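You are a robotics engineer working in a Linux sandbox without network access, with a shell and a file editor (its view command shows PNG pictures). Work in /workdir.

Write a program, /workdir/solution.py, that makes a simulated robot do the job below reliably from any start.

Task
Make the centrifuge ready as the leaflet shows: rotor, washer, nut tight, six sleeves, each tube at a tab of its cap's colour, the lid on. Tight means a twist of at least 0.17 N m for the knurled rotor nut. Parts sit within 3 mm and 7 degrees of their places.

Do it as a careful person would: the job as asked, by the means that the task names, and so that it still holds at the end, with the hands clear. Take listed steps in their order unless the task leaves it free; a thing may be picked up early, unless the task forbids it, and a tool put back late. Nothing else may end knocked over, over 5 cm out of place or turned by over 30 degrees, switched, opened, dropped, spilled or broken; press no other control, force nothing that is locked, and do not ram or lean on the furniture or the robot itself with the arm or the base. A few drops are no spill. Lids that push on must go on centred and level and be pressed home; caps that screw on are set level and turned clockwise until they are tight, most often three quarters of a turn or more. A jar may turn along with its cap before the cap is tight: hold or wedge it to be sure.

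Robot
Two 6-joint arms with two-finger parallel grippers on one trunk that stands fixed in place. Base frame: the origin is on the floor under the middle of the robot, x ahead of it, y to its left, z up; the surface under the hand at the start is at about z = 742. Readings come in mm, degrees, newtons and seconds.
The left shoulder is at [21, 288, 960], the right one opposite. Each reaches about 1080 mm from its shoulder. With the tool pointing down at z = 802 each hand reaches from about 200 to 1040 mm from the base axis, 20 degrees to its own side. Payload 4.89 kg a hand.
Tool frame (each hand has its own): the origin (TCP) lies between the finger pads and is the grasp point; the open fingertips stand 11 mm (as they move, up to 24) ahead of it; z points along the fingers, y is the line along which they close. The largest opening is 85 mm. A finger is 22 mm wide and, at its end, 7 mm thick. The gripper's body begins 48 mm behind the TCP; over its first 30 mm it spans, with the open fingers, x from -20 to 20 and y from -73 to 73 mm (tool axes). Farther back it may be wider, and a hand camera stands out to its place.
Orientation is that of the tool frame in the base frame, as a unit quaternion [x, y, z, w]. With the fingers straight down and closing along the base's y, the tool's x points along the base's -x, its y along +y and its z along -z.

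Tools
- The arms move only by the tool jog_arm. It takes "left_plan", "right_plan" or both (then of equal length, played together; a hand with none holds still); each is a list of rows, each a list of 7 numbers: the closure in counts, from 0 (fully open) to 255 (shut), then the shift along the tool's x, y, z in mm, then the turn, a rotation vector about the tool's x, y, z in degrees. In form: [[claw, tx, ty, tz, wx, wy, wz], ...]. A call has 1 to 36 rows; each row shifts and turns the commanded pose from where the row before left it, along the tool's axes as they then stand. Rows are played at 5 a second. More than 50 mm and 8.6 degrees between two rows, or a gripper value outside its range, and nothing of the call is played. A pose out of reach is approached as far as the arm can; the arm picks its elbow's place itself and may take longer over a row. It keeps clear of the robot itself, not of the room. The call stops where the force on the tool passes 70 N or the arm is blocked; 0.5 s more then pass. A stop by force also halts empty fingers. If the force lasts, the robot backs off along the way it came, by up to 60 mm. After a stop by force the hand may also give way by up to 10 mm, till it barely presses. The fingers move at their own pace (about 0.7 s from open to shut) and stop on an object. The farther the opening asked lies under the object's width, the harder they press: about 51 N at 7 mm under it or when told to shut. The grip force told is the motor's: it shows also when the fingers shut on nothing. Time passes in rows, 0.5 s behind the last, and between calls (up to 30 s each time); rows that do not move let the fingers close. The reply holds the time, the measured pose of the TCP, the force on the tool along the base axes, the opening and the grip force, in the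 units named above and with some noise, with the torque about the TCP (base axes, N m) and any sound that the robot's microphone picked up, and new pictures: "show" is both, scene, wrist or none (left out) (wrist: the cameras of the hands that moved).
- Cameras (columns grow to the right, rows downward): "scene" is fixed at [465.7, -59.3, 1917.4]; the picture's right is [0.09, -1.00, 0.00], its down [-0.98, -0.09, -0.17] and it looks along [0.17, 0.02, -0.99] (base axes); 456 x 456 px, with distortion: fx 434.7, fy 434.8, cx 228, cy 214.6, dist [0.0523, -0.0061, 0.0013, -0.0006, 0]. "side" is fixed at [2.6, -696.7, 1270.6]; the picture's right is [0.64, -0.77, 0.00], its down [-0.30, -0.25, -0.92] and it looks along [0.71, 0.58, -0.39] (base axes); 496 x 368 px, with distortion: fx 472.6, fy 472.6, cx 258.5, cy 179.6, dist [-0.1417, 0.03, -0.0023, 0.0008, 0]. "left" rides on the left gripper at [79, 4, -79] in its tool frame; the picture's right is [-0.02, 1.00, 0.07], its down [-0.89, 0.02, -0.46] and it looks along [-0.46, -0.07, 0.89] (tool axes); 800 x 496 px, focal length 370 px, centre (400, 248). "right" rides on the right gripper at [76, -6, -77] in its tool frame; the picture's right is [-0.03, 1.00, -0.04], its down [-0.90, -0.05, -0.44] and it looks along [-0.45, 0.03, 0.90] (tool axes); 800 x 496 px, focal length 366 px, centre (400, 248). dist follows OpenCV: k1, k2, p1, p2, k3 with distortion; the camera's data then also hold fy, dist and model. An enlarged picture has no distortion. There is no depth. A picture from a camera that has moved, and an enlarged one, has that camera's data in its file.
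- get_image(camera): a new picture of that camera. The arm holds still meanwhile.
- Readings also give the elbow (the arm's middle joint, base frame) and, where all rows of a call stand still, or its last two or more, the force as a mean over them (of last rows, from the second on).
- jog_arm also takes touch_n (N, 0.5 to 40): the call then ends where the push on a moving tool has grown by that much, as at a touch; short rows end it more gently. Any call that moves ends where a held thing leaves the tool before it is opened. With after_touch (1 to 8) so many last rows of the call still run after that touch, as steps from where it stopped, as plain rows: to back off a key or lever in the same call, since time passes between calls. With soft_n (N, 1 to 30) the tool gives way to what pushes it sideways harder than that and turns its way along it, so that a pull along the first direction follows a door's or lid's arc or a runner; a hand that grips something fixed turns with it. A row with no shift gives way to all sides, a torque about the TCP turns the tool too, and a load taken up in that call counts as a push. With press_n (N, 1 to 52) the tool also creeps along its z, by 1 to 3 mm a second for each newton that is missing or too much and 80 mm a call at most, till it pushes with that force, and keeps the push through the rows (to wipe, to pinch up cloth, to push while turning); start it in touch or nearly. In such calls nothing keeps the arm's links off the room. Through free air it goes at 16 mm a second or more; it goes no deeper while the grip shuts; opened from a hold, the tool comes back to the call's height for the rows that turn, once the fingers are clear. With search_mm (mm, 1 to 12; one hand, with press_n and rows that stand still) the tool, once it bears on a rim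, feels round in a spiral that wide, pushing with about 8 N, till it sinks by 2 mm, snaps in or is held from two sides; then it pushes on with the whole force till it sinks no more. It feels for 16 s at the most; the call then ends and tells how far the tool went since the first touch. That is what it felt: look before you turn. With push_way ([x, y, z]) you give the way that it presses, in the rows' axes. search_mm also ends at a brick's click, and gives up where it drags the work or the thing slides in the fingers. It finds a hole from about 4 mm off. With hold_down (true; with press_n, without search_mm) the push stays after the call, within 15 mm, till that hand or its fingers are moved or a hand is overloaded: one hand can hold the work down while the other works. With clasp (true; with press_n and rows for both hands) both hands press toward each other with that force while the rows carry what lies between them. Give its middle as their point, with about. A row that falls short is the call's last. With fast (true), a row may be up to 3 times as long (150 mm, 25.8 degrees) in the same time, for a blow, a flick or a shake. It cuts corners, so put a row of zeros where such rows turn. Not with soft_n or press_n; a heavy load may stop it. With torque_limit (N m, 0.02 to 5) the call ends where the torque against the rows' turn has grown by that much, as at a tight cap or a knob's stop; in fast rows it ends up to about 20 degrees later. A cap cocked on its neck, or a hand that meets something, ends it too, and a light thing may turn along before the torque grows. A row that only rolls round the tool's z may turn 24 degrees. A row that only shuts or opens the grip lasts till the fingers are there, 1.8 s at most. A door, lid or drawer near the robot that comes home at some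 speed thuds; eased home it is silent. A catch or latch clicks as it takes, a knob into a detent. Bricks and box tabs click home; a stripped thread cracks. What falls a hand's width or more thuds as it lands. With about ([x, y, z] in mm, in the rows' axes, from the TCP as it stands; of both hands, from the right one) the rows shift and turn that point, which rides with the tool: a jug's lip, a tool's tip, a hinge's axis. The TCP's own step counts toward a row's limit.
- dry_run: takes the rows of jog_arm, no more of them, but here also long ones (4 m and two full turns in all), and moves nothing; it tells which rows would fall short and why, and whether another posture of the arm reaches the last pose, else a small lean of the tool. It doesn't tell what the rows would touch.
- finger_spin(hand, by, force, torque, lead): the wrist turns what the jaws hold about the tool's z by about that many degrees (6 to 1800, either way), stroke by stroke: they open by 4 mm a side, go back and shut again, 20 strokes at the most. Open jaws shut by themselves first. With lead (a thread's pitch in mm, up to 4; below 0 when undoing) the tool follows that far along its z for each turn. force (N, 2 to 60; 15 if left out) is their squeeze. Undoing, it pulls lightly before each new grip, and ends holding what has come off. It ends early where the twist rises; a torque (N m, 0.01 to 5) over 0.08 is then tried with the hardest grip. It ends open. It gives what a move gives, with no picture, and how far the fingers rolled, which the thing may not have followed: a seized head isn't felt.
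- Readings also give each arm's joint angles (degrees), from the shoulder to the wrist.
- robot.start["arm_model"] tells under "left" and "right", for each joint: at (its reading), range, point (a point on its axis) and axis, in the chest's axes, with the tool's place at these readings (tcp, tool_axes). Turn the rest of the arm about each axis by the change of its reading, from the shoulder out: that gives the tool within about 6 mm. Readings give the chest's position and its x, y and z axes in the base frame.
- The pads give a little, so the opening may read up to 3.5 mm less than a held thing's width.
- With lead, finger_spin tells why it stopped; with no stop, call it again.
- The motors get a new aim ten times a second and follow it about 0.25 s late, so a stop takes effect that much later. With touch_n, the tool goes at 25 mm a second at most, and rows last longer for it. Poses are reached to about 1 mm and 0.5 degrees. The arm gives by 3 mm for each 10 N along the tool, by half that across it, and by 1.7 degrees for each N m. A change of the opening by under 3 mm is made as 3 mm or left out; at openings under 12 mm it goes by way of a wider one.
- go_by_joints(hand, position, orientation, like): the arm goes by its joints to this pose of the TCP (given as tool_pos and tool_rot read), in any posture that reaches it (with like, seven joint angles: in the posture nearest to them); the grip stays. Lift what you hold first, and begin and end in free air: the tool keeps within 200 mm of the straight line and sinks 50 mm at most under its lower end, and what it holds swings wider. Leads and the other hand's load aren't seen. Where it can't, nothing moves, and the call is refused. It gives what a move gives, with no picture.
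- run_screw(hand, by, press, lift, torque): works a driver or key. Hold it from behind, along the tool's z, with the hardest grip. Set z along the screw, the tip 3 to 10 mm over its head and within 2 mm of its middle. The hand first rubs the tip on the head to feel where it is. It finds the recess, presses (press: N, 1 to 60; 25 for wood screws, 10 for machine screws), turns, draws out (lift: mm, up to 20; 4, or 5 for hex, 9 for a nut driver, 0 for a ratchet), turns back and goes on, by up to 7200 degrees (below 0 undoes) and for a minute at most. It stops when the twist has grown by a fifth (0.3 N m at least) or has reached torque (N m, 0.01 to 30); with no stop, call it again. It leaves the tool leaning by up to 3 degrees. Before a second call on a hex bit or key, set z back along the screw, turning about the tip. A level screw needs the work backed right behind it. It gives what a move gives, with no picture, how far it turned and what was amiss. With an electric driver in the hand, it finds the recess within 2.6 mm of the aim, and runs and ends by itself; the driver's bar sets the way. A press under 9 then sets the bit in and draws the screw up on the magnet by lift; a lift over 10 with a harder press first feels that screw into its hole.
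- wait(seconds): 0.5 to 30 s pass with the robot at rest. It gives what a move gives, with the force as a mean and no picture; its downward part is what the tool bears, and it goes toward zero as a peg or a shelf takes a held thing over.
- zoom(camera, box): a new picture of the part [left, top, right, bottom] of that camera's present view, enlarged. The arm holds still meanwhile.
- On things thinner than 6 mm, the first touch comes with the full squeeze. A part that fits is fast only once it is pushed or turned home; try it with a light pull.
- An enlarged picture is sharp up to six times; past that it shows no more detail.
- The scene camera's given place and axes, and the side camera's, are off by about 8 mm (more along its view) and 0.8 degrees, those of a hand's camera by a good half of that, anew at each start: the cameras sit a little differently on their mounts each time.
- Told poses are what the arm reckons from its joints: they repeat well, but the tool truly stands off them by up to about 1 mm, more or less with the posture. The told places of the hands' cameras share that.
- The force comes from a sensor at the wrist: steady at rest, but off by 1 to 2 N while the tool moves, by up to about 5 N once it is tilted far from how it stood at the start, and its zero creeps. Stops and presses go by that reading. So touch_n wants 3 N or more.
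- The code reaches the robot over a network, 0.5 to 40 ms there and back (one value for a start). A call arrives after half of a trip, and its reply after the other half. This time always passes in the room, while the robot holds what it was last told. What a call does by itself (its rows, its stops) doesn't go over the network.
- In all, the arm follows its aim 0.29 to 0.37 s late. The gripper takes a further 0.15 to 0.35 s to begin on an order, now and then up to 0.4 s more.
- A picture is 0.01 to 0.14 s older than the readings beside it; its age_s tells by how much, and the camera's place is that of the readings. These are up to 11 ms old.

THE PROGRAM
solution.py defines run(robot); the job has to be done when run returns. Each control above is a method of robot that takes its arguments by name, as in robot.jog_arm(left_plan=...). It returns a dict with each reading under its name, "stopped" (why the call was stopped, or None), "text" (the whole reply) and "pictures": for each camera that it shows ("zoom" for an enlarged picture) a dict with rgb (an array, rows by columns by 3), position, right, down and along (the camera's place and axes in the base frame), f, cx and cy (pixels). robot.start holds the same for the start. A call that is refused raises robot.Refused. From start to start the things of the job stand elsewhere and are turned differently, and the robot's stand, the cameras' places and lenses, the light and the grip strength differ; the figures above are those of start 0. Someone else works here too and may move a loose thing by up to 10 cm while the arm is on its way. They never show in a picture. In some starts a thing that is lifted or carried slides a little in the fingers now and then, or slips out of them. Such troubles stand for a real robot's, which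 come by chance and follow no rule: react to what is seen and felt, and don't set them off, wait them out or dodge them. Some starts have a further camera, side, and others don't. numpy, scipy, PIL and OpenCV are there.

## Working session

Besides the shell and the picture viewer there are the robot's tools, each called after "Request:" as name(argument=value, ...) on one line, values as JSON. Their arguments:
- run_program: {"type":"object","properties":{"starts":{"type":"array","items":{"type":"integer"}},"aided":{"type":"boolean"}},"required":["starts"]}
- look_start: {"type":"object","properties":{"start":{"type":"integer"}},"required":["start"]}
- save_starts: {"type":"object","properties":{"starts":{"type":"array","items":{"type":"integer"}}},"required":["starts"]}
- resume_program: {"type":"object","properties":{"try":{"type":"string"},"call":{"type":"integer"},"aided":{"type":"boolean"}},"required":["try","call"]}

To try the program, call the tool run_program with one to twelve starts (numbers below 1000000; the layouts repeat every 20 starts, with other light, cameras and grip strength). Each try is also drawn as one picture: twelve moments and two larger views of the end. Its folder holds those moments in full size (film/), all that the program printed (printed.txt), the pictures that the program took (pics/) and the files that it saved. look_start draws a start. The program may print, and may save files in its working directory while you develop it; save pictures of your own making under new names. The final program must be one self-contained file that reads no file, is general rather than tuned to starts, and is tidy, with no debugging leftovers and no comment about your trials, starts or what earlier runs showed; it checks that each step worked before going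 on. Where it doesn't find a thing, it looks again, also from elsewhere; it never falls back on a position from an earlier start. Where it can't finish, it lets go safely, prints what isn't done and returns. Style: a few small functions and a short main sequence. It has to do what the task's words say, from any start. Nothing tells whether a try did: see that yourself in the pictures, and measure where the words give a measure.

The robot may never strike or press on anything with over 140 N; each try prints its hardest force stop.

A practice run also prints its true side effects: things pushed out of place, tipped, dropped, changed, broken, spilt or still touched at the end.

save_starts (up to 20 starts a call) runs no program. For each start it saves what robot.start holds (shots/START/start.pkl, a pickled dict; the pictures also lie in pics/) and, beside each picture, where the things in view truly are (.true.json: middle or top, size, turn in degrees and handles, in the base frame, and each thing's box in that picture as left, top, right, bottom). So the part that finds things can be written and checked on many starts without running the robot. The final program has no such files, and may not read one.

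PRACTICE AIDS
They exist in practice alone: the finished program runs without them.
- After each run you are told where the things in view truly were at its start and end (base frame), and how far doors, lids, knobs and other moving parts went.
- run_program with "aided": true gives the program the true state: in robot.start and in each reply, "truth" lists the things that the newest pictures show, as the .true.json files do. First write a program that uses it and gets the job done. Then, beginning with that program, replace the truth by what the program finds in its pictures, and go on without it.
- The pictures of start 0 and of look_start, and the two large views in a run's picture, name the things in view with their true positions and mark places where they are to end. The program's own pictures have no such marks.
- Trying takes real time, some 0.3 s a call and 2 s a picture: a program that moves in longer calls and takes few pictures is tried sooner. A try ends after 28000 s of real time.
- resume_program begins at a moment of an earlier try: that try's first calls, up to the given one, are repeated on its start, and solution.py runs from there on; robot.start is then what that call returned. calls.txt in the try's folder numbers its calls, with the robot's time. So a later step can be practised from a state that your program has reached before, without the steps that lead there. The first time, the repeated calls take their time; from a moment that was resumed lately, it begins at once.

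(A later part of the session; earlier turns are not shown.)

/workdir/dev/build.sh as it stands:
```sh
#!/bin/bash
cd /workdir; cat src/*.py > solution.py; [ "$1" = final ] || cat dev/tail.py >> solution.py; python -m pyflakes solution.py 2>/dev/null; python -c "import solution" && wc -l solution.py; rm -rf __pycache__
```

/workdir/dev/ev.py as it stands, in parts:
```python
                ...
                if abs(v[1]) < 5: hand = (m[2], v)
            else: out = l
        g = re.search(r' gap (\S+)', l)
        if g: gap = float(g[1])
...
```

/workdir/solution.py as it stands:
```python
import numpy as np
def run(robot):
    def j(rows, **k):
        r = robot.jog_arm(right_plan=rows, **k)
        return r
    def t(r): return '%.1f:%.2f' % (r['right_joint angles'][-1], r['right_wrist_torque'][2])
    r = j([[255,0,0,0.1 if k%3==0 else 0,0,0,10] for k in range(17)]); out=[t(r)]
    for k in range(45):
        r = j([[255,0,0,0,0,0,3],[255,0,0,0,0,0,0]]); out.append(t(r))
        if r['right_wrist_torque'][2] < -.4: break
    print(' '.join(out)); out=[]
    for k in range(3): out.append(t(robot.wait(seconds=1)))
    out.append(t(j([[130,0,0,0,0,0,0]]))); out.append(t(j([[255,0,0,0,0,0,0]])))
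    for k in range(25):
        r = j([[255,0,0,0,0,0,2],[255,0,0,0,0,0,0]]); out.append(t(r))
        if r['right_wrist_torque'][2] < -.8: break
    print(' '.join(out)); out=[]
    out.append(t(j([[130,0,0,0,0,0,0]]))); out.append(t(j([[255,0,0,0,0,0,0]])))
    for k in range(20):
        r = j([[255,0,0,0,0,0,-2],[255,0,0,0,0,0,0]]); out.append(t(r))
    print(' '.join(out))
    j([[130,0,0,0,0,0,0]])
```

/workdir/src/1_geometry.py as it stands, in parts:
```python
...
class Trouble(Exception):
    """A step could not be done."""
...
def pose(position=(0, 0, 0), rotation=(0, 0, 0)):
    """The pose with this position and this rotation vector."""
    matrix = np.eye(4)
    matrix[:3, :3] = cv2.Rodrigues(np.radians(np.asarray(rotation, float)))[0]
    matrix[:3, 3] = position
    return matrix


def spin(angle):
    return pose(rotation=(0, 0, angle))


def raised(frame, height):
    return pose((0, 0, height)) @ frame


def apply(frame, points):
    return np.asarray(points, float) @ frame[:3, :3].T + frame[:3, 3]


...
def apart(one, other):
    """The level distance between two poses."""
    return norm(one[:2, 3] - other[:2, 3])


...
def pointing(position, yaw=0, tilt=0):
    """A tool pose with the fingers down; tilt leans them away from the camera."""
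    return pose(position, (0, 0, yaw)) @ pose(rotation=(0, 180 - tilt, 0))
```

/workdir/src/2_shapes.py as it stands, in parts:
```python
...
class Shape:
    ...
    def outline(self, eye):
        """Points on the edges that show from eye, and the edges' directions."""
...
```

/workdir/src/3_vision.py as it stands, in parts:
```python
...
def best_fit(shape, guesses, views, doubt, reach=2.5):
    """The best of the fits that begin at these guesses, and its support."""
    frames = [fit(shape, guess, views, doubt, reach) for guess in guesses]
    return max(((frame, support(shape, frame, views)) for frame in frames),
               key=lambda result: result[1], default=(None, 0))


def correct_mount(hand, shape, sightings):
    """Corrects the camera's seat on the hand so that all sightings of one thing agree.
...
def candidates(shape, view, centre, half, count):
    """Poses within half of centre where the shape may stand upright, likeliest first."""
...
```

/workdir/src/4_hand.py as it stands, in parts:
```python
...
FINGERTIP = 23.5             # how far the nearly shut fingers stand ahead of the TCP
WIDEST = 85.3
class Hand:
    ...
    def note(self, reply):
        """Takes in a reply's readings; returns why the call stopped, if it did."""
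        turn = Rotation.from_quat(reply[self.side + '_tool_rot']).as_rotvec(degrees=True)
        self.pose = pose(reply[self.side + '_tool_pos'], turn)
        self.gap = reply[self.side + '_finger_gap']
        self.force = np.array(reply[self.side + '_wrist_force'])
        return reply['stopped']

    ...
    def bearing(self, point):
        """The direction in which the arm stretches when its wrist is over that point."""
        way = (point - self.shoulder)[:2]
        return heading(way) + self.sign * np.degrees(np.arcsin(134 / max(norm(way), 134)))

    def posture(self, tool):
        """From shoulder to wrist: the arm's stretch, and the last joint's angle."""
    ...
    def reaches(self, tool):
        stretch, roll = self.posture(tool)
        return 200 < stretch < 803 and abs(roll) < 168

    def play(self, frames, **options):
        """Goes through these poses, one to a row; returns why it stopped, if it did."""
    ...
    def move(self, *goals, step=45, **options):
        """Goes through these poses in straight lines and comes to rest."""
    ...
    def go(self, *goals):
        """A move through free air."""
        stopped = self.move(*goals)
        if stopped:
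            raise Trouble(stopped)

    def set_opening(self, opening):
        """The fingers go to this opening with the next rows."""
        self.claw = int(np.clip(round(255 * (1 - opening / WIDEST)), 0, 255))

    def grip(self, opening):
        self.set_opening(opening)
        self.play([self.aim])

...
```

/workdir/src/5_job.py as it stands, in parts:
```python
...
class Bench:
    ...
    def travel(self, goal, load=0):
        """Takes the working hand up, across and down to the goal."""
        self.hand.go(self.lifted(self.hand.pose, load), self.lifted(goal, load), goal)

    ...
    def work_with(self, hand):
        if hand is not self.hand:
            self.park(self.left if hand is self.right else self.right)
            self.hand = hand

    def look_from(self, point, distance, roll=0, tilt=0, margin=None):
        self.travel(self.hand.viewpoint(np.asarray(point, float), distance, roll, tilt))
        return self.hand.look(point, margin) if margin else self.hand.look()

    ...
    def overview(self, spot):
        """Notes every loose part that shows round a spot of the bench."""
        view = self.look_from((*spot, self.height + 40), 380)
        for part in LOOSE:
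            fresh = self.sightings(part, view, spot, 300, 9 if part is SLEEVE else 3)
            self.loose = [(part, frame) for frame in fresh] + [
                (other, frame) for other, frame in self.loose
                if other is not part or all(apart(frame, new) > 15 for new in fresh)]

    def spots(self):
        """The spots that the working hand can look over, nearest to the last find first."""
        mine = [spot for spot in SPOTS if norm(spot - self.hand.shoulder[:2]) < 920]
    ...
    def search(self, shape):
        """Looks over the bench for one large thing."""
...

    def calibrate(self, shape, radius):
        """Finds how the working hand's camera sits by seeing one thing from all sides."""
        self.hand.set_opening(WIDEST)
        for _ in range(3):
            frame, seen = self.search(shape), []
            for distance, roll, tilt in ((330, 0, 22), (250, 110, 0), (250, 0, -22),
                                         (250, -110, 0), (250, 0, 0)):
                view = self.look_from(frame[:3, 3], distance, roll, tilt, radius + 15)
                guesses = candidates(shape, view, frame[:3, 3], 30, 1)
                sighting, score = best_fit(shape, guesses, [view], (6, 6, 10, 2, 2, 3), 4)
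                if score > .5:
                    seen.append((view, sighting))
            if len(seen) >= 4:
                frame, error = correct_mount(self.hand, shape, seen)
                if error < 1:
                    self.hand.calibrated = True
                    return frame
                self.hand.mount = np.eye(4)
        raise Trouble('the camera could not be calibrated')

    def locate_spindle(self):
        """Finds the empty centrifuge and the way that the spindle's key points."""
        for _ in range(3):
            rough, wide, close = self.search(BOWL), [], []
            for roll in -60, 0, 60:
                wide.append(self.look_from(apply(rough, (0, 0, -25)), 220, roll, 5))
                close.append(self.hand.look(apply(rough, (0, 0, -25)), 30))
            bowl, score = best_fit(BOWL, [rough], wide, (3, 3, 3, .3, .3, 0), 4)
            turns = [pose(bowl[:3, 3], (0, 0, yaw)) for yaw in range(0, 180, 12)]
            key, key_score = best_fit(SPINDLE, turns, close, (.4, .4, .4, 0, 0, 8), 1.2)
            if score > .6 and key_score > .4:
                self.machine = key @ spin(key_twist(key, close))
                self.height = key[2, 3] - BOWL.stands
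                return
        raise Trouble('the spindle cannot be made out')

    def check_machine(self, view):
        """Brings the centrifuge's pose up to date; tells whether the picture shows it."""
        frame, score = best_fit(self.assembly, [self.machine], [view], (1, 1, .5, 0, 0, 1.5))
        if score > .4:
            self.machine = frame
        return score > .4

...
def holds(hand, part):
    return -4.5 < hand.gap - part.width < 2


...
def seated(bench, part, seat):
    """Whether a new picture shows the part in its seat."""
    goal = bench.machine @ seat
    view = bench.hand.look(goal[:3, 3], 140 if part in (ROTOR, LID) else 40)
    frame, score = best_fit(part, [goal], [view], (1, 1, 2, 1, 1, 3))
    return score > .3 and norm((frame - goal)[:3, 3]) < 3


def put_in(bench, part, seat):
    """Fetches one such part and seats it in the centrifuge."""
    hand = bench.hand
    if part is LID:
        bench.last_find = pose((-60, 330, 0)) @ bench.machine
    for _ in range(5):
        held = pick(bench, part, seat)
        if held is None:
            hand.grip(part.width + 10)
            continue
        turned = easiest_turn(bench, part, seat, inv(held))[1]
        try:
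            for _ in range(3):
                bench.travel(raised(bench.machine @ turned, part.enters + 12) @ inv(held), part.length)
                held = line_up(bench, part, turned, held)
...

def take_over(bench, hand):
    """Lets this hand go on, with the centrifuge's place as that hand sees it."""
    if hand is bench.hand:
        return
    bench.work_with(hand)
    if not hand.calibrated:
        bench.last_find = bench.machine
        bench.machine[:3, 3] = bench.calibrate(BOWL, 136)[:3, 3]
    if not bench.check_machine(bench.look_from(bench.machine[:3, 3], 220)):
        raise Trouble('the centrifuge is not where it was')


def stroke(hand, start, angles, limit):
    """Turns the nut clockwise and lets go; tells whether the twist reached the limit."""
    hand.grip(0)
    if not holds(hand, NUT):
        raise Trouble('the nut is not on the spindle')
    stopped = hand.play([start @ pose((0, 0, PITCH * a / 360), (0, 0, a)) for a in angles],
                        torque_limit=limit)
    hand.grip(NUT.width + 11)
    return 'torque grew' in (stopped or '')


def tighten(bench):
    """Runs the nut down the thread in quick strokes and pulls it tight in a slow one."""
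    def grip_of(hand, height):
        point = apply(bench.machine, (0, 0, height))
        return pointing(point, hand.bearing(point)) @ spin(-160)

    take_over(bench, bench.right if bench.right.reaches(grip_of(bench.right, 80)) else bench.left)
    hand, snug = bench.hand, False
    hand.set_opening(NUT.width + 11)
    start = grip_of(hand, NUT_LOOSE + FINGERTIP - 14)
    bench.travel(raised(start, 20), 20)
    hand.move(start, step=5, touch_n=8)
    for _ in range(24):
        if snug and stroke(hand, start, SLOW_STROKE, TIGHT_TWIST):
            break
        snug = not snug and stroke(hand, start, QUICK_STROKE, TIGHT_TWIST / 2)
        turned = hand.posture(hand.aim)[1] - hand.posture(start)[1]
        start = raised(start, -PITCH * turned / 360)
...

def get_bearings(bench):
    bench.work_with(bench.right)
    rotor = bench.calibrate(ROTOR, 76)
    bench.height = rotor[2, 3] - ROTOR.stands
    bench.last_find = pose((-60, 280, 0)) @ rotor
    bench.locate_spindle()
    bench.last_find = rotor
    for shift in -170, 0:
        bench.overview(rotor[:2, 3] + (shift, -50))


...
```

View /workdir/pics/a.png

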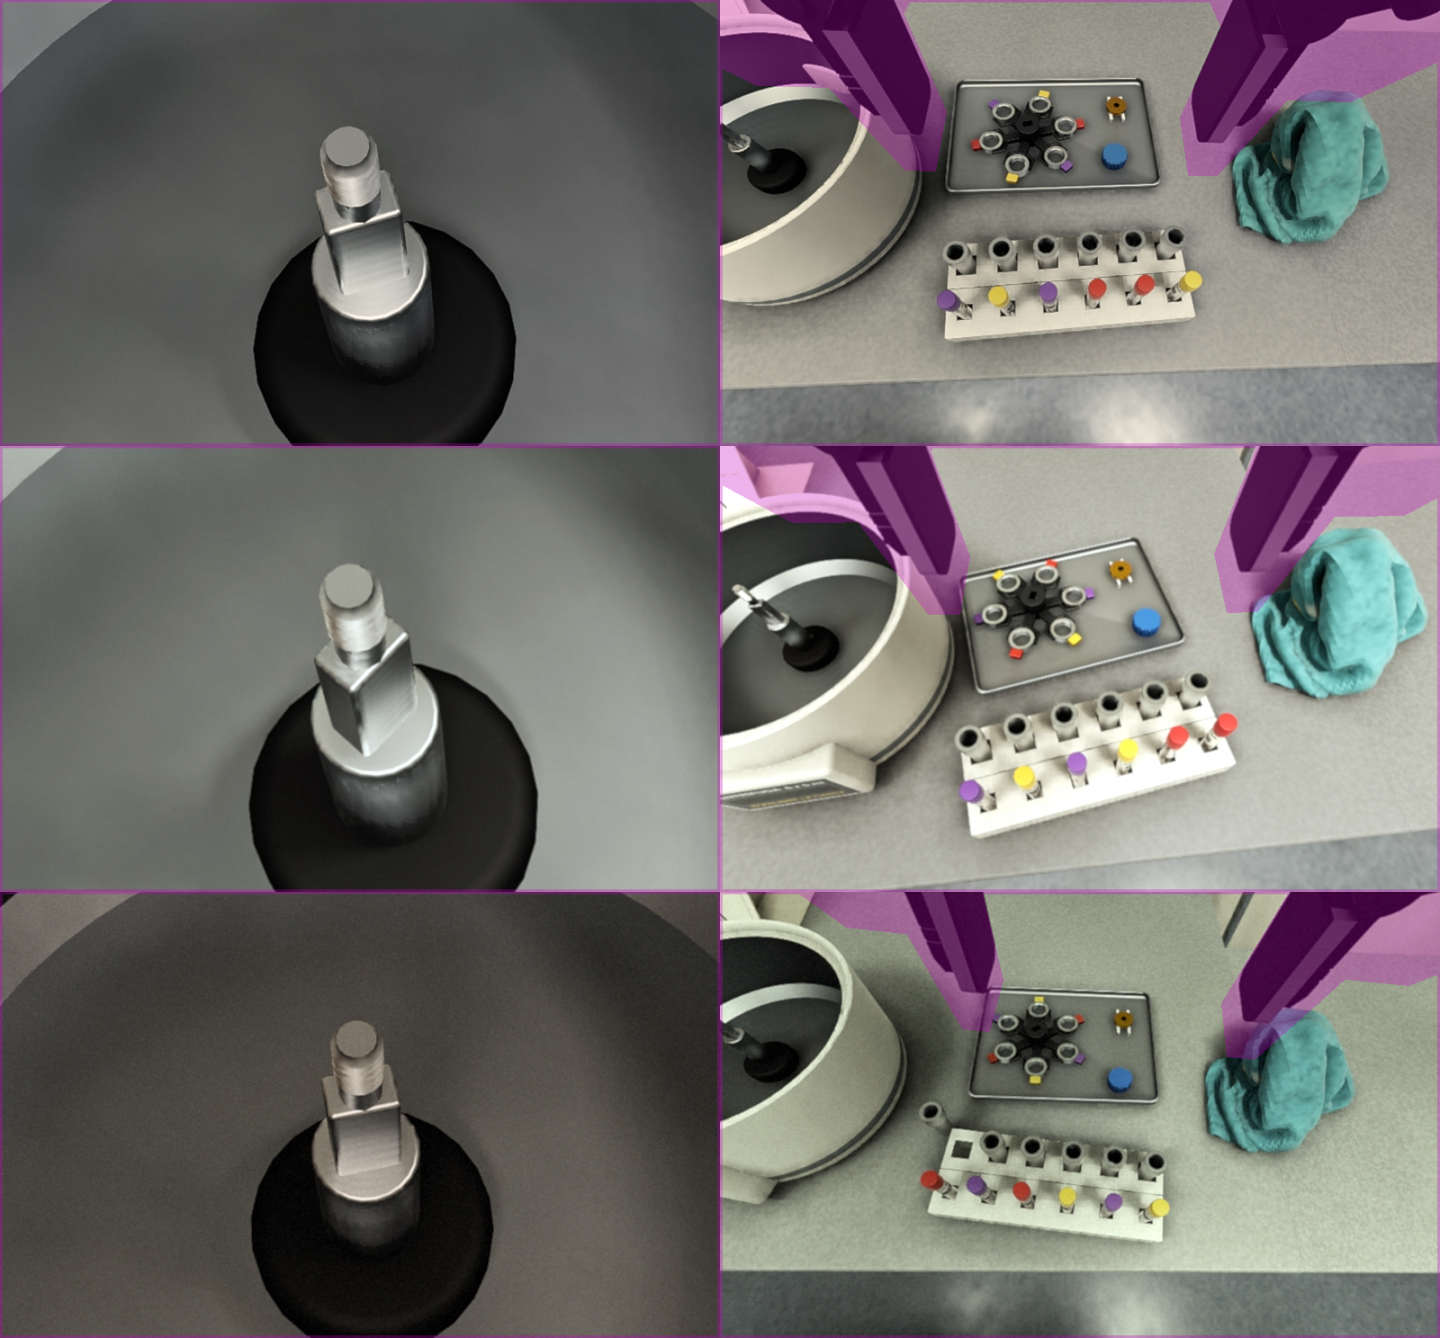

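```bash
cd /workdir && python - <<'E'
s=open('src/5_job.py').read()
a=s.index("def take_over("); b=s.index("def get_bearings")
s=s[:a]+'''def take_over(bench, hand):
    """Lets this hand go on, with the centrifuge's place as that hand sees it."""
    if hand is bench.hand:
        return
    bench.work_with(hand)
    if not hand.calibrated:
        bench.calibrate(bench.machine @ ROTOR_SEAT)
    if not bench.check_machine(bench.look_from(bench.machine[:3, 3], 220)):
        raise Trouble('the centrifuge is not where it was')


def stroke(hand, start):
    """Turns the nut clockwise and lets go; tells whether it has come tight."""
    hand.grip(0)
    if not holds(hand, NUT):
        raise Trouble('the nut is not on the spindle')
    twist = 0
    if hand.play([start @ pose((0, 0, PITCH * a / 360), (0, 0, a)) for a in STROKE],
                 torque_limit=.12):
        snug = hand.aim
        for angle in np.arange(0, min(40, 170 - hand.posture(snug)[1]), 2):
            hand.play([snug @ spin(angle)])
            twist = hand.torque[2]
            if twist > TIGHT_TWIST or (angle > 3 and twist < .08):
                break
    hand.grip(NUT.width + 11)
    return twist > TIGHT_TWIST


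def tighten(bench):
    """Runs the nut down the thread, stroke by stroke, till the wrist feels it tight."""
    def grip_of(hand, height):
        point = apply(bench.machine, (0, 0, height))
        return pointing(point, hand.bearing(point)) @ spin(-160)

    take_over(bench, bench.left)
    if bench.right.reaches(grip_of(bench.right, 80)):
        take_over(bench, bench.right)
    hand = bench.hand
    hand.set_opening(NUT.width + 11)
    start = grip_of(hand, NUT_LOOSE + FINGERTIP - 14)
    bench.travel(raised(start, 20), 20)
    hand.move(start, step=5, touch_n=8)
    for _ in range(20):
        if stroke(hand, start):
            break
        turned = hand.posture(hand.aim)[1] - hand.posture(start)[1]
        start = raised(start, -PITCH * turned / 360)
        hand.play([start @ spin(a) for a in np.linspace(turned, 0, int(turned / 22) + 2)])
    else:
        raise Trouble('the nut does not come tight')
    hand.go(raised(hand.pose, 60))
    if not seated(bench, NUT, pose((0, 0, NUT_TIGHT))):
        raise Trouble('the nut has not come down on the washer')


ROTOR_SEAT = pose((0, 0, -18))
NUT_LOOSE, NUT_TIGHT, PITCH, TIGHT_TWIST = 14.5, 7.2, 1.25, .4
STROKE = np.cumsum([3, 7] + [12] * 25 + [7, 3])


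'''+s[b:]
a=s.index("    def calibrate("); b=s.index("    def locate_spindle")
s=s[:a]+'''    def calibrate(self, frame):
        """Finds how the working hand's camera sits by seeing the rotor from all sides."""
        self.hand.set_opening(WIDEST)
        for _ in range(3):
            seen = []
            for distance, roll, tilt in ((330, 0, 22), (250, 110, 0), (250, 0, -22),
                                         (250, -110, 0), (250, 0, 0)):
                view = self.look_from(frame[:3, 3], distance, roll, tilt, 90)
                guesses = candidates(ROTOR, view, frame[:3, 3], 30, 1)
                sighting, score = best_fit(ROTOR, guesses, [view], (6, 6, 10, 2, 2, 3), 4)
                if score > .5:
                    seen.append((view, sighting))
            if len(seen) >= 4:
                frame, error = correct_mount(self.hand, ROTOR, seen)
                if error < 1:
                    self.hand.calibrated = True
                    return frame
                self.hand.mount = np.eye(4)
        raise Trouble('the camera could not be calibrated')

'''+s[b:]
s=s.replace("bench.calibrate(ROTOR, 76)","bench.calibrate(bench.search(ROTOR))")
s=s.replace("""                if other is not part or all(apart(frame, new) > 15 for new in fresh)]
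""","""                if other is not part or all(apart(frame, new) > 15 for new in fresh)]
            if part is ROTOR and fresh:
                cv2.fillConvexPoly(view.free, cv2.convexHull(view.outline(part, fresh[0])[1].astype(np.int32)), 0)
""")
s=s.replace("""        try:
            for _ in range(3):
                bench.travel""","""        try:
            if hand.move(raised(hand.pose, part.length / 2 + 15), step=10):
                raise Trouble('lost')
            for _ in range(3):
                bench.travel""")
s=s.replace("    for _ in range(5):\n        held = pick","    for _ in range(8):\n        held = pick")
open('src/5_job.py','w').write(s)
s=open('src/4_hand.py').read()
s=s.replace("""        return reply['stopped']""","""        self.torque = np.array(reply[self.side + '_wrist_torque'])
        return reply['stopped']""")
open('src/4_hand.py','w').write(s)
s=open('dev/ev.py').read()
s=s.replace("            else: out = l\n","            elif not (float(m[4]) < 2 and ('tube' in m[2]) and float(m[3].split()[2]) > 828): out = l\n")
open('dev/ev.py','w').write(s)
E
dev/build.sh; grep inhand runs/012_start20/printed.txt | sed -E 's/ +TRUTH (#[0-9]+) (.{9}).* tilt (\S+) yaw (\S+) inhand/\1 \2 \3 \4/' | head -40 | paste - - - -
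```

```text
1015 solution.py
#49 six-armed 0 102.0 [-0.18 -0.32 23.8 ]	#51 six-armed 0 102.0 [ 0.31 -0.47 24.1 ]	#52 six-armed 0 102.0 [-0.54 -0.42 24.1 ]	#61 rotor was 0 -81.0 [ 1.07 -0.47 19.11]
#64 rotor was 0 -81.0 [ 0.14  0.05 19.1 ]	#65 rotor was 0 -81.0 [ 0.58  0.11 19.  ]	#66 rotor was 0 -81.0 [ 0.5  -0.02 20.9 ]	#130 tube slee 0 35.0 [ 1.25 -0.25 47.  ]
#133 tube slee 1 35.0 [ 1.39 -0.01 47.23]	#134 tube slee 1 35.0 [ 0.32  0.14 46.91]	#143 tube slee 0 -16.0 [ 0.72 -0.13 47.  ]	#146 tube slee 1 -16.0 [ 1.49 -0.44 46.91]
#149 tube slee 1 -16.0 [ 1.57  0.05 47.42]	#150 tube slee 1 -16.0 [ 1.3   0.33 47.41]	#159 tube slee 0 122.0 [ 0.52 -0.18 46.71]	#162 tube slee 1 122.0 [ 0.8   0.21 46.72]
#163 tube slee 1 122.0 [ 0.13 -0.04 47.21]	#172 tube slee 0 176.0 [ 0.95 -0.19 45.8 ]	#175 tube slee 1 176.0 [ 0.44  0.2  46.51]	#176 tube slee 1 176.0 [ 1.02  0.29 46.51]
#185 tube slee 1 13.0 [-0.09 -0.35 47.  ]	#188 tube slee 1 12.0 [-0.68 -0.57 46.19]	#189 tube slee 1 12.0 [-0.27 -0.69 46.99]	#198 tube slee 1 -160.0 [ 0.57 -0.32 46.1 ]
#201 tube slee 0 -160.0 [ 0.89 -0.45 46.3 ]	#202 tube slee 1 -160.0 [-0.02 -0.76 46.4 ]	#211 red-cappe 0 160.0 [ 0.39 -0.7  52.7 ]	#214 red-cappe 0 160.0 [ 0.38 -0.41 52.7 ]
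#215 red-cappe 1 160.0 [ 0.76  0.4  53.2 ]	#224 yellow-ca 1 60.0 [ 0.9   0.04 53.9 ]	#227 yellow-ca 1 60.0 [ 0.66  0.11 53.3 ]	#228 yellow-ca 1 60.0 [ 0.57 -0.56 53.89]
#237 purple-ca 0 -13.0 [ 1.02 -0.44 52.99]	#240 purple-ca 0 -13.0 [ 1.29 -0.96 52.48]	#241 purple-ca 1 -13.0 [ 1.24 -0.69 53.08]	#250 red-cappe 1 63.0 [ 0.49 -0.24 54.01]
#253 red-cappe 1 63.0 [-0.27  0.29 53.61]	#254 red-cappe 1 63.0 [-0.29 -0.65 53.7 ]	#263 yellow-ca 1 160.0 [-0.08 -1.13 53.8 ]	#266 yellow-ca 0 160.0 [ 0.3  -0.62 53.4 ]
```

Request:
run_program(starts=[29,30,31,32,33,34,35,36,37,38,39,40], aided=true)

```text
start 29: the program ran to its end; ended at 524 s after 320 calls; force stops 0; side effects: none; picture: runs/014_start29/film.png
truly, at the start (base frame, mm): benchtop centrifuge middle [579.0, 29.0, 822.0], turned -90.0 degrees; six-armed rotor middle [759.0, -196.0, 765.0], turned -81.0 degrees; rotor washer middle [761.0, -345.0, 760.0], turned 79.0 degrees; tube sleeve middle [568.0, -164.0, 780.0], turned 17.0 degrees; red-capped sample tube middle [515.0, -242.0, 794.0], turned -102.0 degrees; tube sleeve middle [564.0, -237.0, 784.0], turned -156.0 degrees; yellow-capped sample tube middle [535.0, -413.0, 794.0], turned -13.0 degrees; tube sleeve middle [569.0, -279.0, 784.0], turned 29.0 degrees; purple-capped sample tube middle [525.0, -328.0, 794.0], turned -120.0 degrees; tube sleeve middle [574.0, -322.0, 784.0], turned 27.0 degrees; red-capped sample tube middle [530.0, -370.0, 794.0], turned -17.0 degrees; tube sleeve middle [578.0, -365.0, 784.0], turned -7.0 degrees; yellow-capped sample tube middle [520.0, -285.0, 794.0], turned -124.0 degrees; tube sleeve middle [583.0, -407.0, 784.0], turned 20.0 degrees; purple-capped sample tube middle [510.0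, -199.0, 794.0], turned -122.0 degrees; domed centrifuge lid middle [559.0, 402.0, 788.0], turned -156.0 degrees
truly, at the end (base frame, mm): benchtop centrifuge middle [579.0, 29.0, 822.0], turned -90.0 degrees; six-armed rotor middle [585.0, 29.0, 865.0], turned -89.0 degrees; rotor washer middle [585.0, 29.0, 882.0], turned 122.0 degrees; tube sleeve middle [542.0, 53.0, 842.0], turned -28.0 degrees; red-capped sample tube middle [585.0, 80.0, 862.0], turned -26.0 degrees; tube sleeve middle [629.0, 5.0, 842.0], turned -140.0 degrees; yellow-capped sample tube middle [630.0, 5.0, 862.0], turned 33.0 degrees; tube sleeve middle [585.0, 79.0, 842.0], turned 118.0 degrees; purple-capped sample tube middle [542.0, 3.0, 862.0], turned -45.0 degrees; tube sleeve middle [586.0, -21.0, 842.0], turned 74.0 degrees; red-capped sample tube middle [587.0, -22.0, 862.0], turned 13.0 degrees; tube sleeve middle [542.0, 3.0, 842.0], turned 69.0 degrees; yellow-capped sample tube middle [542.0, 53.0, 862.0], turned -93.0 degrees; tube sleeve middle [629.0, 55.0, 842.0], turned 65.0 degrees; purple-capped sample tube middle [629.0, 55.0, 862.0], turned -106.0 degrees; domed centrifuge lid middle [585.0, 29.0, 915.0], turned 160.0 degrees
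................................................................................................................................................................................................................................................................................................................................................................................................................................................................................................................................................................................................................................................................................................................................................................................................................................................................................................................................................................................................................................................................................................................................................................................................................................................................................................................................................................................................................................................................................................................................................................................................................................................................................................................................................................................................................................................................................................................................................................................................................................................................................................................................................................................................................................................................................................................................................................................................................................................................................................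.............................................................
END calls 320 sim 524 real 817 cpu 19

start 30: the program ran to its end; ended at 571 s after 330 calls; force stops 0; side effects: none; picture: runs/014_start30/film.png
truly, at the start (base frame, mm): benchtop centrifuge middle [724.0, 115.0, 812.0], turned -87.0 degrees; six-armed rotor middle [775.0, -193.0, 755.0], turned 14.0 degrees; rotor washer middle [828.0, -316.0, 750.0], turned 95.0 degrees; tube sleeve middle [598.0, -94.0, 774.0], turned 55.0 degrees; red-capped sample tube middle [562.0, -186.0, 784.0], turned -175.0 degrees; tube sleeve middle [604.0, -137.0, 774.0], turned -116.0 degrees; yellow-capped sample tube middle [574.0, -272.0, 784.0], turned -96.0 degrees; tube sleeve middle [610.0, -180.0, 774.0], turned 5.0 degrees; purple-capped sample tube middle [550.0, -101.0, 784.0], turned -7.0 degrees; tube sleeve middle [616.0, -222.0, 774.0], turned 56.0 degrees; red-capped sample tube middle [568.0, -229.0, 784.0], turned -46.0 degrees; tube sleeve middle [622.0, -265.0, 774.0], turned 32.0 degrees; yellow-capped sample tube middle [556.0, -144.0, 784.0], turned -37.0 degrees; tube sleeve middle [621.0, -343.0, 770.0], turned -61.0 degrees; purple-capped sample tube middle [580.0, -314.0, 784.0], turned -169.0 degrees; domed centrifuge lid middle [699.0, 422.0, 778.0], turned -104.0 degrees
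truly, at the end (base frame, mm): benchtop centrifuge middle [724.0, 115.0, 812.0], turned -87.0 degrees; six-armed rotor middle [730.0, 116.0, 855.0], turned 94.0 degrees; rotor washer middle [731.0, 115.0, 872.0], turned 119.0 degrees; tube sleeve middle [776.0, 94.0, 832.0], turned 58.0 degrees; red-capped sample tube middle [728.0, 166.0, 852.0], turned -142.0 degrees; tube sleeve middle [733.0, 66.0, 832.0], turned -127.0 degrees; yellow-capped sample tube middle [776.0, 94.0, 852.0], turned -64.0 degrees; tube sleeve middle [728.0, 166.0, 832.0], turned -6.0 degrees; purple-capped sample tube middle [690.0, 88.0, 852.0], turned 12.0 degrees; tube sleeve middle [689.0, 88.0, 832.0], turned 135.0 degrees; red-capped sample tube middle [734.0, 66.0, 852.0], turned 32.0 degrees; tube sleeve middle [772.0, 144.0, 832.0], turned 66.0 degrees; yellow-capped sample tube middle [686.0, 139.0, 852.0], turned -17.0 degrees; tube sleeve middle [686.0, 139.0, 832.0], turned -43.0 degrees; purple-capped sample tube middle [772.0, 144.0, 852.0], turned -135.0 degrees; domed centrifuge lid middle [731.0, 116.0, 905.0], turned -130.0 degrees
.................................................................................................................................................................................................................................................................................................................................................................................................................................................................................................................................................................................................................................................................................................................................................................................................................................................................................................................................................................................................................................................................................................................................................................................................................................................................................................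............................................................................................................................................................................................................................................................................................................................................................................................................................................................................................................................................................................................................................................................................................................................................................................................................................................................................................................................................................................................................................................................................................................................................................................................................................................................
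END calls 330 sim 572 real 851 cpu 19

start 31: the program ran to its end; ended at 541 s after 331 calls; force stops 0; side effects: none; picture: runs/014_start31/film.png
truly, at the start (base frame, mm): benchtop centrifuge middle [713.0, -23.0, 822.0], turned -92.0 degrees; six-armed rotor middle [732.0, -329.0, 765.0], turned -91.0 degrees; rotor washer middle [752.0, -452.0, 761.0], turned 84.0 degrees; tube sleeve middle [557.0, -243.0, 784.0], turned 72.0 degrees; red-capped sample tube middle [510.0, -289.0, 794.0], turned -120.0 degrees; tube sleeve middle [559.0, -286.0, 784.0], turned 160.0 degrees; yellow-capped sample tube middle [515.0, -375.0, 794.0], turned 19.0 degrees; tube sleeve middle [562.0, -329.0, 784.0], turned 31.0 degrees; purple-capped sample tube middle [513.0, -332.0, 794.0], turned 49.0 degrees; tube sleeve middle [564.0, -372.0, 784.0], turned 45.0 degrees; red-capped sample tube middle [508.0, -246.0, 794.0], turned 174.0 degrees; tube sleeve middle [567.0, -415.0, 784.0], turned 103.0 degrees; yellow-capped sample tube middle [518.0, -418.0, 794.0], turned 82.0 degrees; tube sleeve middle [569.0, -458.0, 784.0], turned -158.0 degrees; purple-capped sample tube middle [520.0, -461.0, 794.0], turned 85.0 degrees; domed centrifuge lid middle [662.0, 270.0, 788.0], turned -105.0 degrees
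truly, at the end (base frame, mm): benchtop centrifuge middle [713.0, -23.0, 822.0], turned -92.0 degrees; six-armed rotor middle [719.0, -23.0, 865.0], turned 88.0 degrees; rotor washer middle [719.0, -23.0, 883.0], turned 117.0 degrees; tube sleeve middle [762.0, -50.0, 842.0], turned 85.0 degrees; red-capped sample tube middle [719.0, -74.0, 862.0], turned -62.0 degrees; tube sleeve middle [677.0, 4.0, 842.0], turned -142.0 degrees; yellow-capped sample tube middle [763.0, -50.0, 862.0], turned 79.0 degrees; tube sleeve middle [718.0, -73.0, 842.0], turned 79.0 degrees; purple-capped sample tube middle [765.0, 0.0, 862.0], turned 77.0 degrees; tube sleeve middle [675.0, -47.0, 842.0], turned 117.0 degrees; red-capped sample tube middle [721.0, 28.0, 862.0], turned -113.0 degrees; tube sleeve middle [721.0, 27.0, 842.0], turned -172.0 degrees; yellow-capped sample tube middle [678.0, 5.0, 862.0], turned 156.0 degrees; tube sleeve middle [764.0, 0.0, 842.0], turned -115.0 degrees; purple-capped sample tube middle [675.0, -47.0, 862.0], turned 129.0 degrees; domed centrifuge lid middle [719.0, -23.0, 915.0], turned -120.0 degrees
...................................................................................................................................................................................................................................................................................................................................................................................................................................................................................................................................................................................................................................................................................................................................................................................................................................................................................................................................................................................................................................................................................................................................................................................................................................................................................................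..........................................................................................................................................................................................................................................................................................................................................................................................................................................................................................................................................................................................................................................................................................................................................................................................................................................................................................................................................................................................................................................................................................................................................................................................................................................................
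END calls 331 sim 541 real 860 cpu 18

start 32: the program ran to its end; ended at 542 s after 327 calls; force stops 0; side effects: none; picture: runs/014_start32/film.png
truly, at the start (base frame, mm): benchtop centrifuge middle [592.0, 10.0, 811.0], turned -78.0 degrees; six-armed rotor middle [656.0, -282.0, 754.0], turned 136.0 degrees; rotor washer middle [689.0, -416.0, 750.0], turned 90.0 degrees; tube sleeve middle [496.0, -218.0, 773.0], turned -177.0 degrees; red-capped sample tube middle [453.0, -391.0, 783.0], turned 64.0 degrees; tube sleeve middle [498.0, -261.0, 773.0], turned 86.0 degrees; yellow-capped sample tube middle [452.0, -348.0, 783.0], turned -173.0 degrees; tube sleeve middle [499.0, -304.0, 773.0], turned -112.0 degrees; purple-capped sample tube middle [450.0, -305.0, 783.0], turned 24.0 degrees; tube sleeve middle [501.0, -347.0, 773.0], turned 85.0 degrees; red-capped sample tube middle [455.0, -434.0, 783.0], turned -93.0 degrees; tube sleeve middle [502.0, -390.0, 773.0], turned 160.0 degrees; yellow-capped sample tube middle [449.0, -262.0, 783.0], turned 107.0 degrees; tube sleeve middle [504.0, -433.0, 773.0], turned 51.0 degrees; purple-capped sample tube middle [447.0, -219.0, 783.0], turned -67.0 degrees; domed centrifuge lid middle [686.0, 284.0, 777.0], turned 174.0 degrees
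truly, at the end (base frame, mm): benchtop centrifuge middle [592.0, 10.0, 811.0], turned -78.0 degrees; six-armed rotor middle [598.0, 11.0, 855.0], turned 102.0 degrees; rotor washer middle [598.0, 11.0, 872.0], turned 128.0 degrees; tube sleeve middle [608.0, -38.0, 832.0], turned -135.0 degrees; red-capped sample tube middle [589.0, 60.0, 852.0], turned 135.0 degrees; tube sleeve middle [588.0, 60.0, 832.0], turned -173.0 degrees; yellow-capped sample tube middle [551.0, 28.0, 852.0], turned -110.0 degrees; tube sleeve middle [551.0, 28.0, 831.0], turned -44.0 degrees; purple-capped sample tube middle [560.0, -21.0, 852.0], turned 97.0 degrees; tube sleeve middle [645.0, -4.0, 832.0], turned 128.0 degrees; red-capped sample tube middle [608.0, -38.0, 852.0], turned -49.0 degrees; tube sleeve middle [560.0, -22.0, 831.0], turned -122.0 degrees; yellow-capped sample tube middle [646.0, -3.0, 852.0], turned 179.0 degrees; tube sleeve middle [636.0, 45.0, 832.0], turned 93.0 degrees; purple-capped sample tube middle [636.0, 45.0, 852.0], turned -54.0 degrees; domed centrifuge lid middle [598.0, 12.0, 904.0], turned 156.0 degrees
...................................................................................................................................................................................................................................................................................................................................................................................................................................................................................................................................................................................................................................................................................................................................................................................................................................................................................................................................................................................................................................................................................................................................................................................................................................................................................................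..........................................................................................................................................................................................................................................................................................................................................................................................................................................................................................................................................................................................................................................................................................................................................................................................................................................................................................................................................................................................................................................................................................................................................................................................................................................................
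END calls 327 sim 542 real 791 cpu 18

start 33: the program ran to its end; ended at 530 s after 322 calls; force stops 0; side effects: none; picture: runs/014_start33/film.png
truly, at the start (base frame, mm): benchtop centrifuge middle [723.0, -112.0, 810.0], turned -75.0 degrees; six-armed rotor middle [782.0, -397.0, 753.0], turned -170.0 degrees; rotor washer middle [769.0, -530.0, 749.0], turned 70.0 degrees; tube sleeve middle [639.0, -298.0, 772.0], turned -112.0 degrees; red-capped sample tube middle [536.0, -444.0, 782.0], turned -86.0 degrees; tube sleeve middle [625.0, -338.0, 772.0], turned -44.0 degrees; yellow-capped sample tube middle [578.0, -322.0, 782.0], turned -8.0 degrees; tube sleeve middle [610.0, -379.0, 772.0], turned -48.0 degrees; purple-capped sample tube middle [522.0, -484.0, 782.0], turned -147.0 degrees; tube sleeve middle [596.0, -419.0, 772.0], turned -159.0 degrees; red-capped sample tube middle [564.0, -363.0, 782.0], turned 114.0 degrees; tube sleeve middle [582.0, -460.0, 772.0], turned 55.0 degrees; yellow-capped sample tube middle [593.0, -281.0, 782.0], turned -30.0 degrees; tube sleeve middle [568.0, -501.0, 772.0], turned 18.0 degrees; purple-capped sample tube middle [550.0, -403.0, 782.0], turned 41.0 degrees; domed centrifuge lid middle [739.0, 229.0, 776.0], turned -107.0 degrees
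truly, at the end (base frame, mm): benchtop centrifuge middle [723.0, -112.0, 810.0], turned -75.0 degrees; six-armed rotor middle [729.0, -110.0, 853.0], turned 105.0 degrees; rotor washer middle [729.0, -111.0, 870.0], turned 120.0 degrees; tube sleeve middle [742.0, -159.0, 830.0], turned -174.0 degrees; red-capped sample tube middle [716.0, -62.0, 850.0], turned -100.0 degrees; tube sleeve middle [681.0, -97.0, 830.0], turned -59.0 degrees; yellow-capped sample tube middle [778.0, -123.0, 850.0], turned 6.0 degrees; tube sleeve middle [716.0, -62.0, 830.0], turned -13.0 degrees; purple-capped sample tube middle [694.0, -146.0, 850.0], turned -102.0 degrees; tube sleeve middle [694.0, -146.0, 830.0], turned -173.0 degrees; red-capped sample tube middle [742.0, -159.0, 850.0], turned 98.0 degrees; tube sleeve middle [777.0, -123.0, 830.0], turned 86.0 degrees; yellow-capped sample tube middle [682.0, -97.0, 850.0], turned -15.0 degrees; tube sleeve middle [765.0, -75.0, 830.0], turned 62.0 degrees; purple-capped sample tube middle [765.0, -74.0, 850.0], turned 71.0 degrees; domed centrifuge lid middle [729.0, -110.0, 903.0], turned -137.0 degrees
................................................................................................................................................................................................................................................................................................................................................................................................................................................................................................................................................................................................................................................................................................................................................................................................................................................................................................................................................................................................................................................................................................................................................................................................................................................................................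.............................................................................................................................................................................................................................................................................................................................................................................................................................................................................................................................................................................................................................................................................................................................................................................................................................................................................................................................................................................................................................................................................................................................................................................................................................................................................
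END calls 322 sim 530 real 771 cpu 18

start 34: the program ran to its end; ended at 532 s after 326 calls; force stops 0; side effects: none; picture: runs/014_start34/film.png
truly, at the start (base frame, mm): benchtop centrifuge middle [750.0, -34.0, 816.0], turned -98.0 degrees; six-armed rotor middle [772.0, -270.0, 759.0], turned -7.0 degrees; rotor washer middle [797.0, -389.0, 754.0], turned 91.0 degrees; tube sleeve middle [587.0, -225.0, 778.0], turned -115.0 degrees; red-capped sample tube middle [537.0, -311.0, 788.0], turned 31.0 degrees; tube sleeve middle [586.0, -268.0, 778.0], turned 167.0 degrees; yellow-capped sample tube middle [537.0, -354.0, 788.0], turned -38.0 degrees; tube sleeve middle [586.0, -311.0, 778.0], turned 59.0 degrees; purple-capped sample tube middle [538.0, -268.0, 788.0], turned 83.0 degrees; tube sleeve middle [586.0, -354.0, 778.0], turned 159.0 degrees; red-capped sample tube middle [536.0, -397.0, 788.0], turned 37.0 degrees; tube sleeve middle [585.0, -397.0, 778.0], turned -47.0 degrees; yellow-capped sample tube middle [538.0, -225.0, 788.0], turned 112.0 degrees; tube sleeve middle [585.0, -440.0, 778.0], turned 160.0 degrees; purple-capped sample tube middle [536.0, -440.0, 788.0], turned -119.0 degrees; domed centrifuge lid middle [685.0, 334.0, 782.0], turned -71.0 degrees
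truly, at the end (base frame, mm): benchtop centrifuge middle [750.0, -34.0, 816.0], turned -98.0 degrees; six-armed rotor middle [757.0, -35.0, 859.0], turned -97.0 degrees; rotor washer middle [756.0, -35.0, 876.0], turned 111.0 degrees; tube sleeve middle [751.0, -84.0, 836.0], turned -76.0 degrees; red-capped sample tube middle [752.0, -85.0, 856.0], turned 40.0 degrees; tube sleeve middle [716.0, -4.0, 836.0], turned 129.0 degrees; yellow-capped sample tube middle [717.0, -4.0, 856.0], turned -16.0 degrees; tube sleeve middle [797.0, -64.0, 836.0], turned 68.0 degrees; purple-capped sample tube middle [711.0, -54.0, 856.0], turned 63.0 degrees; tube sleeve middle [763.0, 15.0, 836.0], turned -119.0 degrees; red-capped sample tube middle [763.0, 15.0, 856.0], turned 105.0 degrees; tube sleeve middle [803.0, -15.0, 836.0], turned -9.0 degrees; yellow-capped sample tube middle [797.0, -64.0, 856.0], turned 134.0 degrees; tube sleeve middle [711.0, -55.0, 836.0], turned -131.0 degrees; purple-capped sample tube middle [804.0, -15.0, 856.0], turned -80.0 degrees; domed centrifuge lid middle [756.0, -35.0, 909.0], turned -92.0 degrees
...............................................................................................................................................................................................................................................................................................................................................................................................................................................................................................................................................................................................................................................................................................................................................................................................................................................................................................................................................................................................................................................................................................................................................................................................................................................................................................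..............................................................................................................................................................................................................................................................................................................................................................................................................................................................................................................................................................................................................................................................................................................................................................................................................................................................................................................................................................................................................................................................................................................................................................................................................................................................
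END calls 326 sim 532 real 790 cpu 18

start 35: the program ran to its end; ended at 568 s after 333 calls; force stops 0; side effects: none; picture: runs/014_start35/film.png
truly, at the start (base frame, mm): benchtop centrifuge middle [539.0, 123.0, 811.0], turned 81.0 degrees; six-armed rotor middle [704.0, -109.0, 754.0], turned -123.0 degrees; rotor washer middle [765.0, -225.0, 749.0], turned 103.0 degrees; tube sleeve middle [535.0, -87.0, 773.0], turned 59.0 degrees; red-capped sample tube middle [459.0, -294.0, 783.0], turned 157.0 degrees; tube sleeve middle [530.0, -130.0, 773.0], turned 9.0 degrees; yellow-capped sample tube middle [481.0, -123.0, 783.0], turned 23.0 degrees; tube sleeve middle [524.0, -172.0, 773.0], turned -84.0 degrees; purple-capped sample tube middle [487.0, -81.0, 783.0], turned -142.0 degrees; tube sleeve middle [519.0, -215.0, 773.0], turned 130.0 degrees; red-capped sample tube middle [470.0, -209.0, 783.0], turned 18.0 degrees; tube sleeve middle [513.0, -258.0, 773.0], turned -128.0 degrees; yellow-capped sample tube middle [476.0, -166.0, 783.0], turned 45.0 degrees; tube sleeve middle [508.0, -300.0, 773.0], turned 11.0 degrees; purple-capped sample tube middle [465.0, -251.0, 783.0], turned 123.0 degrees; domed centrifuge lid middle [533.0, 476.0, 777.0], turned -60.0 degrees
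truly, at the end (base frame, mm): benchtop centrifuge middle [539.0, 123.0, 811.0], turned 81.0 degrees; six-armed rotor middle [533.0, 124.0, 854.0], turned -99.0 degrees; rotor washer middle [533.0, 124.0, 871.0], turned 124.0 degrees; tube sleeve middle [486.0, 106.0, 831.0], turned 49.0 degrees; red-capped sample tube middle [542.0, 174.0, 851.0], turned -153.0 degrees; tube sleeve middle [541.0, 173.0, 831.0], turned -1.0 degrees; yellow-capped sample tube middle [495.0, 156.0, 851.0], turned 14.0 degrees; tube sleeve middle [495.0, 156.0, 831.0], turned -93.0 degrees; purple-capped sample tube middle [580.0, 143.0, 851.0], turned -122.0 degrees; tube sleeve middle [580.0, 142.0, 831.0], turned 146.0 degrees; red-capped sample tube middle [526.0, 74.0, 851.0], turned 53.0 degrees; tube sleeve middle [525.0, 74.0, 831.0], turned -137.0 degrees; yellow-capped sample tube middle [572.0, 93.0, 851.0], turned 66.0 degrees; tube sleeve middle [572.0, 93.0, 831.0], turned 17.0 degrees; purple-capped sample tube middle [486.0, 106.0, 851.0], turned 159.0 degrees; domed centrifuge lid middle [533.0, 124.0, 904.0], turned -114.0 degrees
................................................................................................................................................................................................................................................................................................................................................................................................................................................................................................................................................................................................................................................................................................................................................................................................................................................................................................................................................................................................................................................................................................................................................................................................................................................................................................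.............................................................................................................................................................................................................................................................................................................................................................................................................................................................................................................................................................................................................................................................................................................................................................................................................................................................................................................................................................................................................................................................................................................................................................................................................................................................
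END calls 333 sim 568 real 798 cpu 19

start 36: the program ran to its end; ended at 557 s after 337 calls; force stops 0; side effects: none; picture: runs/014_start36/film.png
truly, at the start (base frame, mm): benchtop centrifuge middle [727.0, -23.0, 824.0], turned 164.0 degrees; six-armed rotor middle [805.0, -303.0, 767.0], turned 164.0 degrees; rotor washer middle [834.0, -428.0, 762.0], turned -96.0 degrees; tube sleeve middle [648.0, -242.0, 786.0], turned 33.0 degrees; red-capped sample tube middle [594.0, -278.0, 796.0], turned -14.0 degrees; tube sleeve middle [642.0, -284.0, 786.0], turned 135.0 degrees; yellow-capped sample tube middle [588.0, -321.0, 796.0], turned -69.0 degrees; tube sleeve middle [637.0, -327.0, 786.0], turned 126.0 degrees; purple-capped sample tube middle [599.0, -236.0, 796.0], turned 171.0 degrees; tube sleeve middle [631.0, -370.0, 786.0], turned 40.0 degrees; red-capped sample tube middle [577.0, -406.0, 796.0], turned 50.0 degrees; tube sleeve middle [626.0, -412.0, 786.0], turned -60.0 degrees; yellow-capped sample tube middle [572.0, -449.0, 796.0], turned 150.0 degrees; tube sleeve middle [620.0, -455.0, 786.0], turned 41.0 degrees; purple-capped sample tube middle [583.0, -363.0, 796.0], turned 142.0 degrees; domed centrifuge lid middle [740.0, 350.0, 790.0], turned 165.0 degrees
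truly, at the end (base frame, mm): benchtop centrifuge middle [727.0, -23.0, 824.0], turned 164.0 degrees; six-armed rotor middle [726.0, -29.0, 867.0], turned -15.0 degrees; rotor washer middle [725.0, -28.0, 884.0], turned -75.0 degrees; tube sleeve middle [691.0, -64.0, 844.0], turned 48.0 degrees; red-capped sample tube middle [678.0, -15.0, 864.0], turned -30.0 degrees; tube sleeve middle [678.0, -16.0, 844.0], turned 120.0 degrees; yellow-capped sample tube middle [691.0, -64.0, 864.0], turned -55.0 degrees; tube sleeve middle [713.0, 19.0, 844.0], turned 132.0 degrees; purple-capped sample tube middle [740.0, -78.0, 864.0], turned -177.0 degrees; tube sleeve middle [774.0, -42.0, 844.0], turned 115.0 degrees; red-capped sample tube middle [774.0, -43.0, 864.0], turned 124.0 degrees; tube sleeve middle [762.0, 6.0, 844.0], turned 29.0 degrees; yellow-capped sample tube middle [762.0, 6.0, 864.0], turned 179.0 degrees; tube sleeve middle [739.0, -78.0, 844.0], turned 116.0 degrees; purple-capped sample tube middle [713.0, 19.0, 864.0], turned -173.0 degrees; domed centrifuge lid middle [726.0, -29.0, 917.0], turned 135.0 degrees
...............................................................................................................................................................................................................................................................................................................................................................................................................................................................................................................................................................................................................................................................................................................................................................................................................................................................................................................................................................................................................................................................................................................................................................................................................................................................................................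..............................................................................................................................................................................................................................................................................................................................................................................................................................................................................................................................................................................................................................................................................................................................................................................................................................................................................................................................................................................................................................................................................................................................................................................................................................................................
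END calls 337 sim 557 real 861 cpu 19

start 37: the program ran to its end; ended at 546 s after 330 calls; force stops 0; side effects: none; picture: runs/014_start37/film.png
truly, at the start (base frame, mm): benchtop centrifuge middle [582.0, 36.0, 822.0], turned -78.0 degrees; six-armed rotor middle [587.0, -271.0, 765.0], turned -142.0 degrees; rotor washer middle [608.0, -403.0, 761.0], turned 91.0 degrees; tube sleeve middle [448.0, -160.0, 784.0], turned 47.0 degrees; red-capped sample tube middle [368.0, -320.0, 794.0], turned -30.0 degrees; tube sleeve middle [440.0, -202.0, 784.0], turned -14.0 degrees; yellow-capped sample tube middle [376.0, -278.0, 794.0], turned -12.0 degrees; tube sleeve middle [432.0, -245.0, 784.0], turned 9.0 degrees; purple-capped sample tube middle [360.0, -362.0, 794.0], turned -16.0 degrees; tube sleeve middle [424.0, -287.0, 784.0], turned -108.0 degrees; red-capped sample tube middle [384.0, -236.0, 794.0], turned 176.0 degrees; tube sleeve middle [416.0, -329.0, 784.0], turned -54.0 degrees; yellow-capped sample tube middle [399.0, -151.0, 794.0], turned -164.0 degrees; tube sleeve middle [426.0, -420.0, 780.0], turned -94.0 degrees; purple-capped sample tube middle [392.0, -193.0, 794.0], turned 104.0 degrees; domed centrifuge lid middle [577.0, 361.0, 788.0], turned 73.0 degrees
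truly, at the end (base frame, mm): benchtop centrifuge middle [582.0, 36.0, 822.0], turned -78.0 degrees; six-armed rotor middle [588.0, 37.0, 865.0], turned 103.0 degrees; tube sleeve middle [578.0, 86.0, 842.0], turned 59.0 degrees; red-capped sample tube middle [578.0, 87.0, 862.0], turned -47.0 degrees; tube sleeve middle [541.0, 53.0, 842.0], turned -33.0 degrees; yellow-capped sample tube middle [542.0, 53.0, 862.0], turned 16.0 degrees; tube sleeve middle [636.0, 22.0, 842.0], turned -8.0 degrees; purple-capped sample tube middle [552.0, 4.0, 862.0], turned 27.0 degrees; tube sleeve middle [625.0, 71.0, 842.0], turned -79.0 degrees; red-capped sample tube middle [600.0, -11.0, 862.0], turned 159.0 degrees; tube sleeve middle [599.0, -11.0, 842.0], turned -42.0 degrees; yellow-capped sample tube middle [637.0, 22.0, 862.0], turned -167.0 degrees; tube sleeve middle [552.0, 3.0, 842.0], turned -50.0 degrees; purple-capped sample tube middle [626.0, 71.0, 862.0], turned 117.0 degrees; domed centrifuge lid middle [588.0, 38.0, 915.0], turned 41.0 degrees; knurled rotor nut middle [588.0, 37.0, 895.0], turned -27.0 degrees
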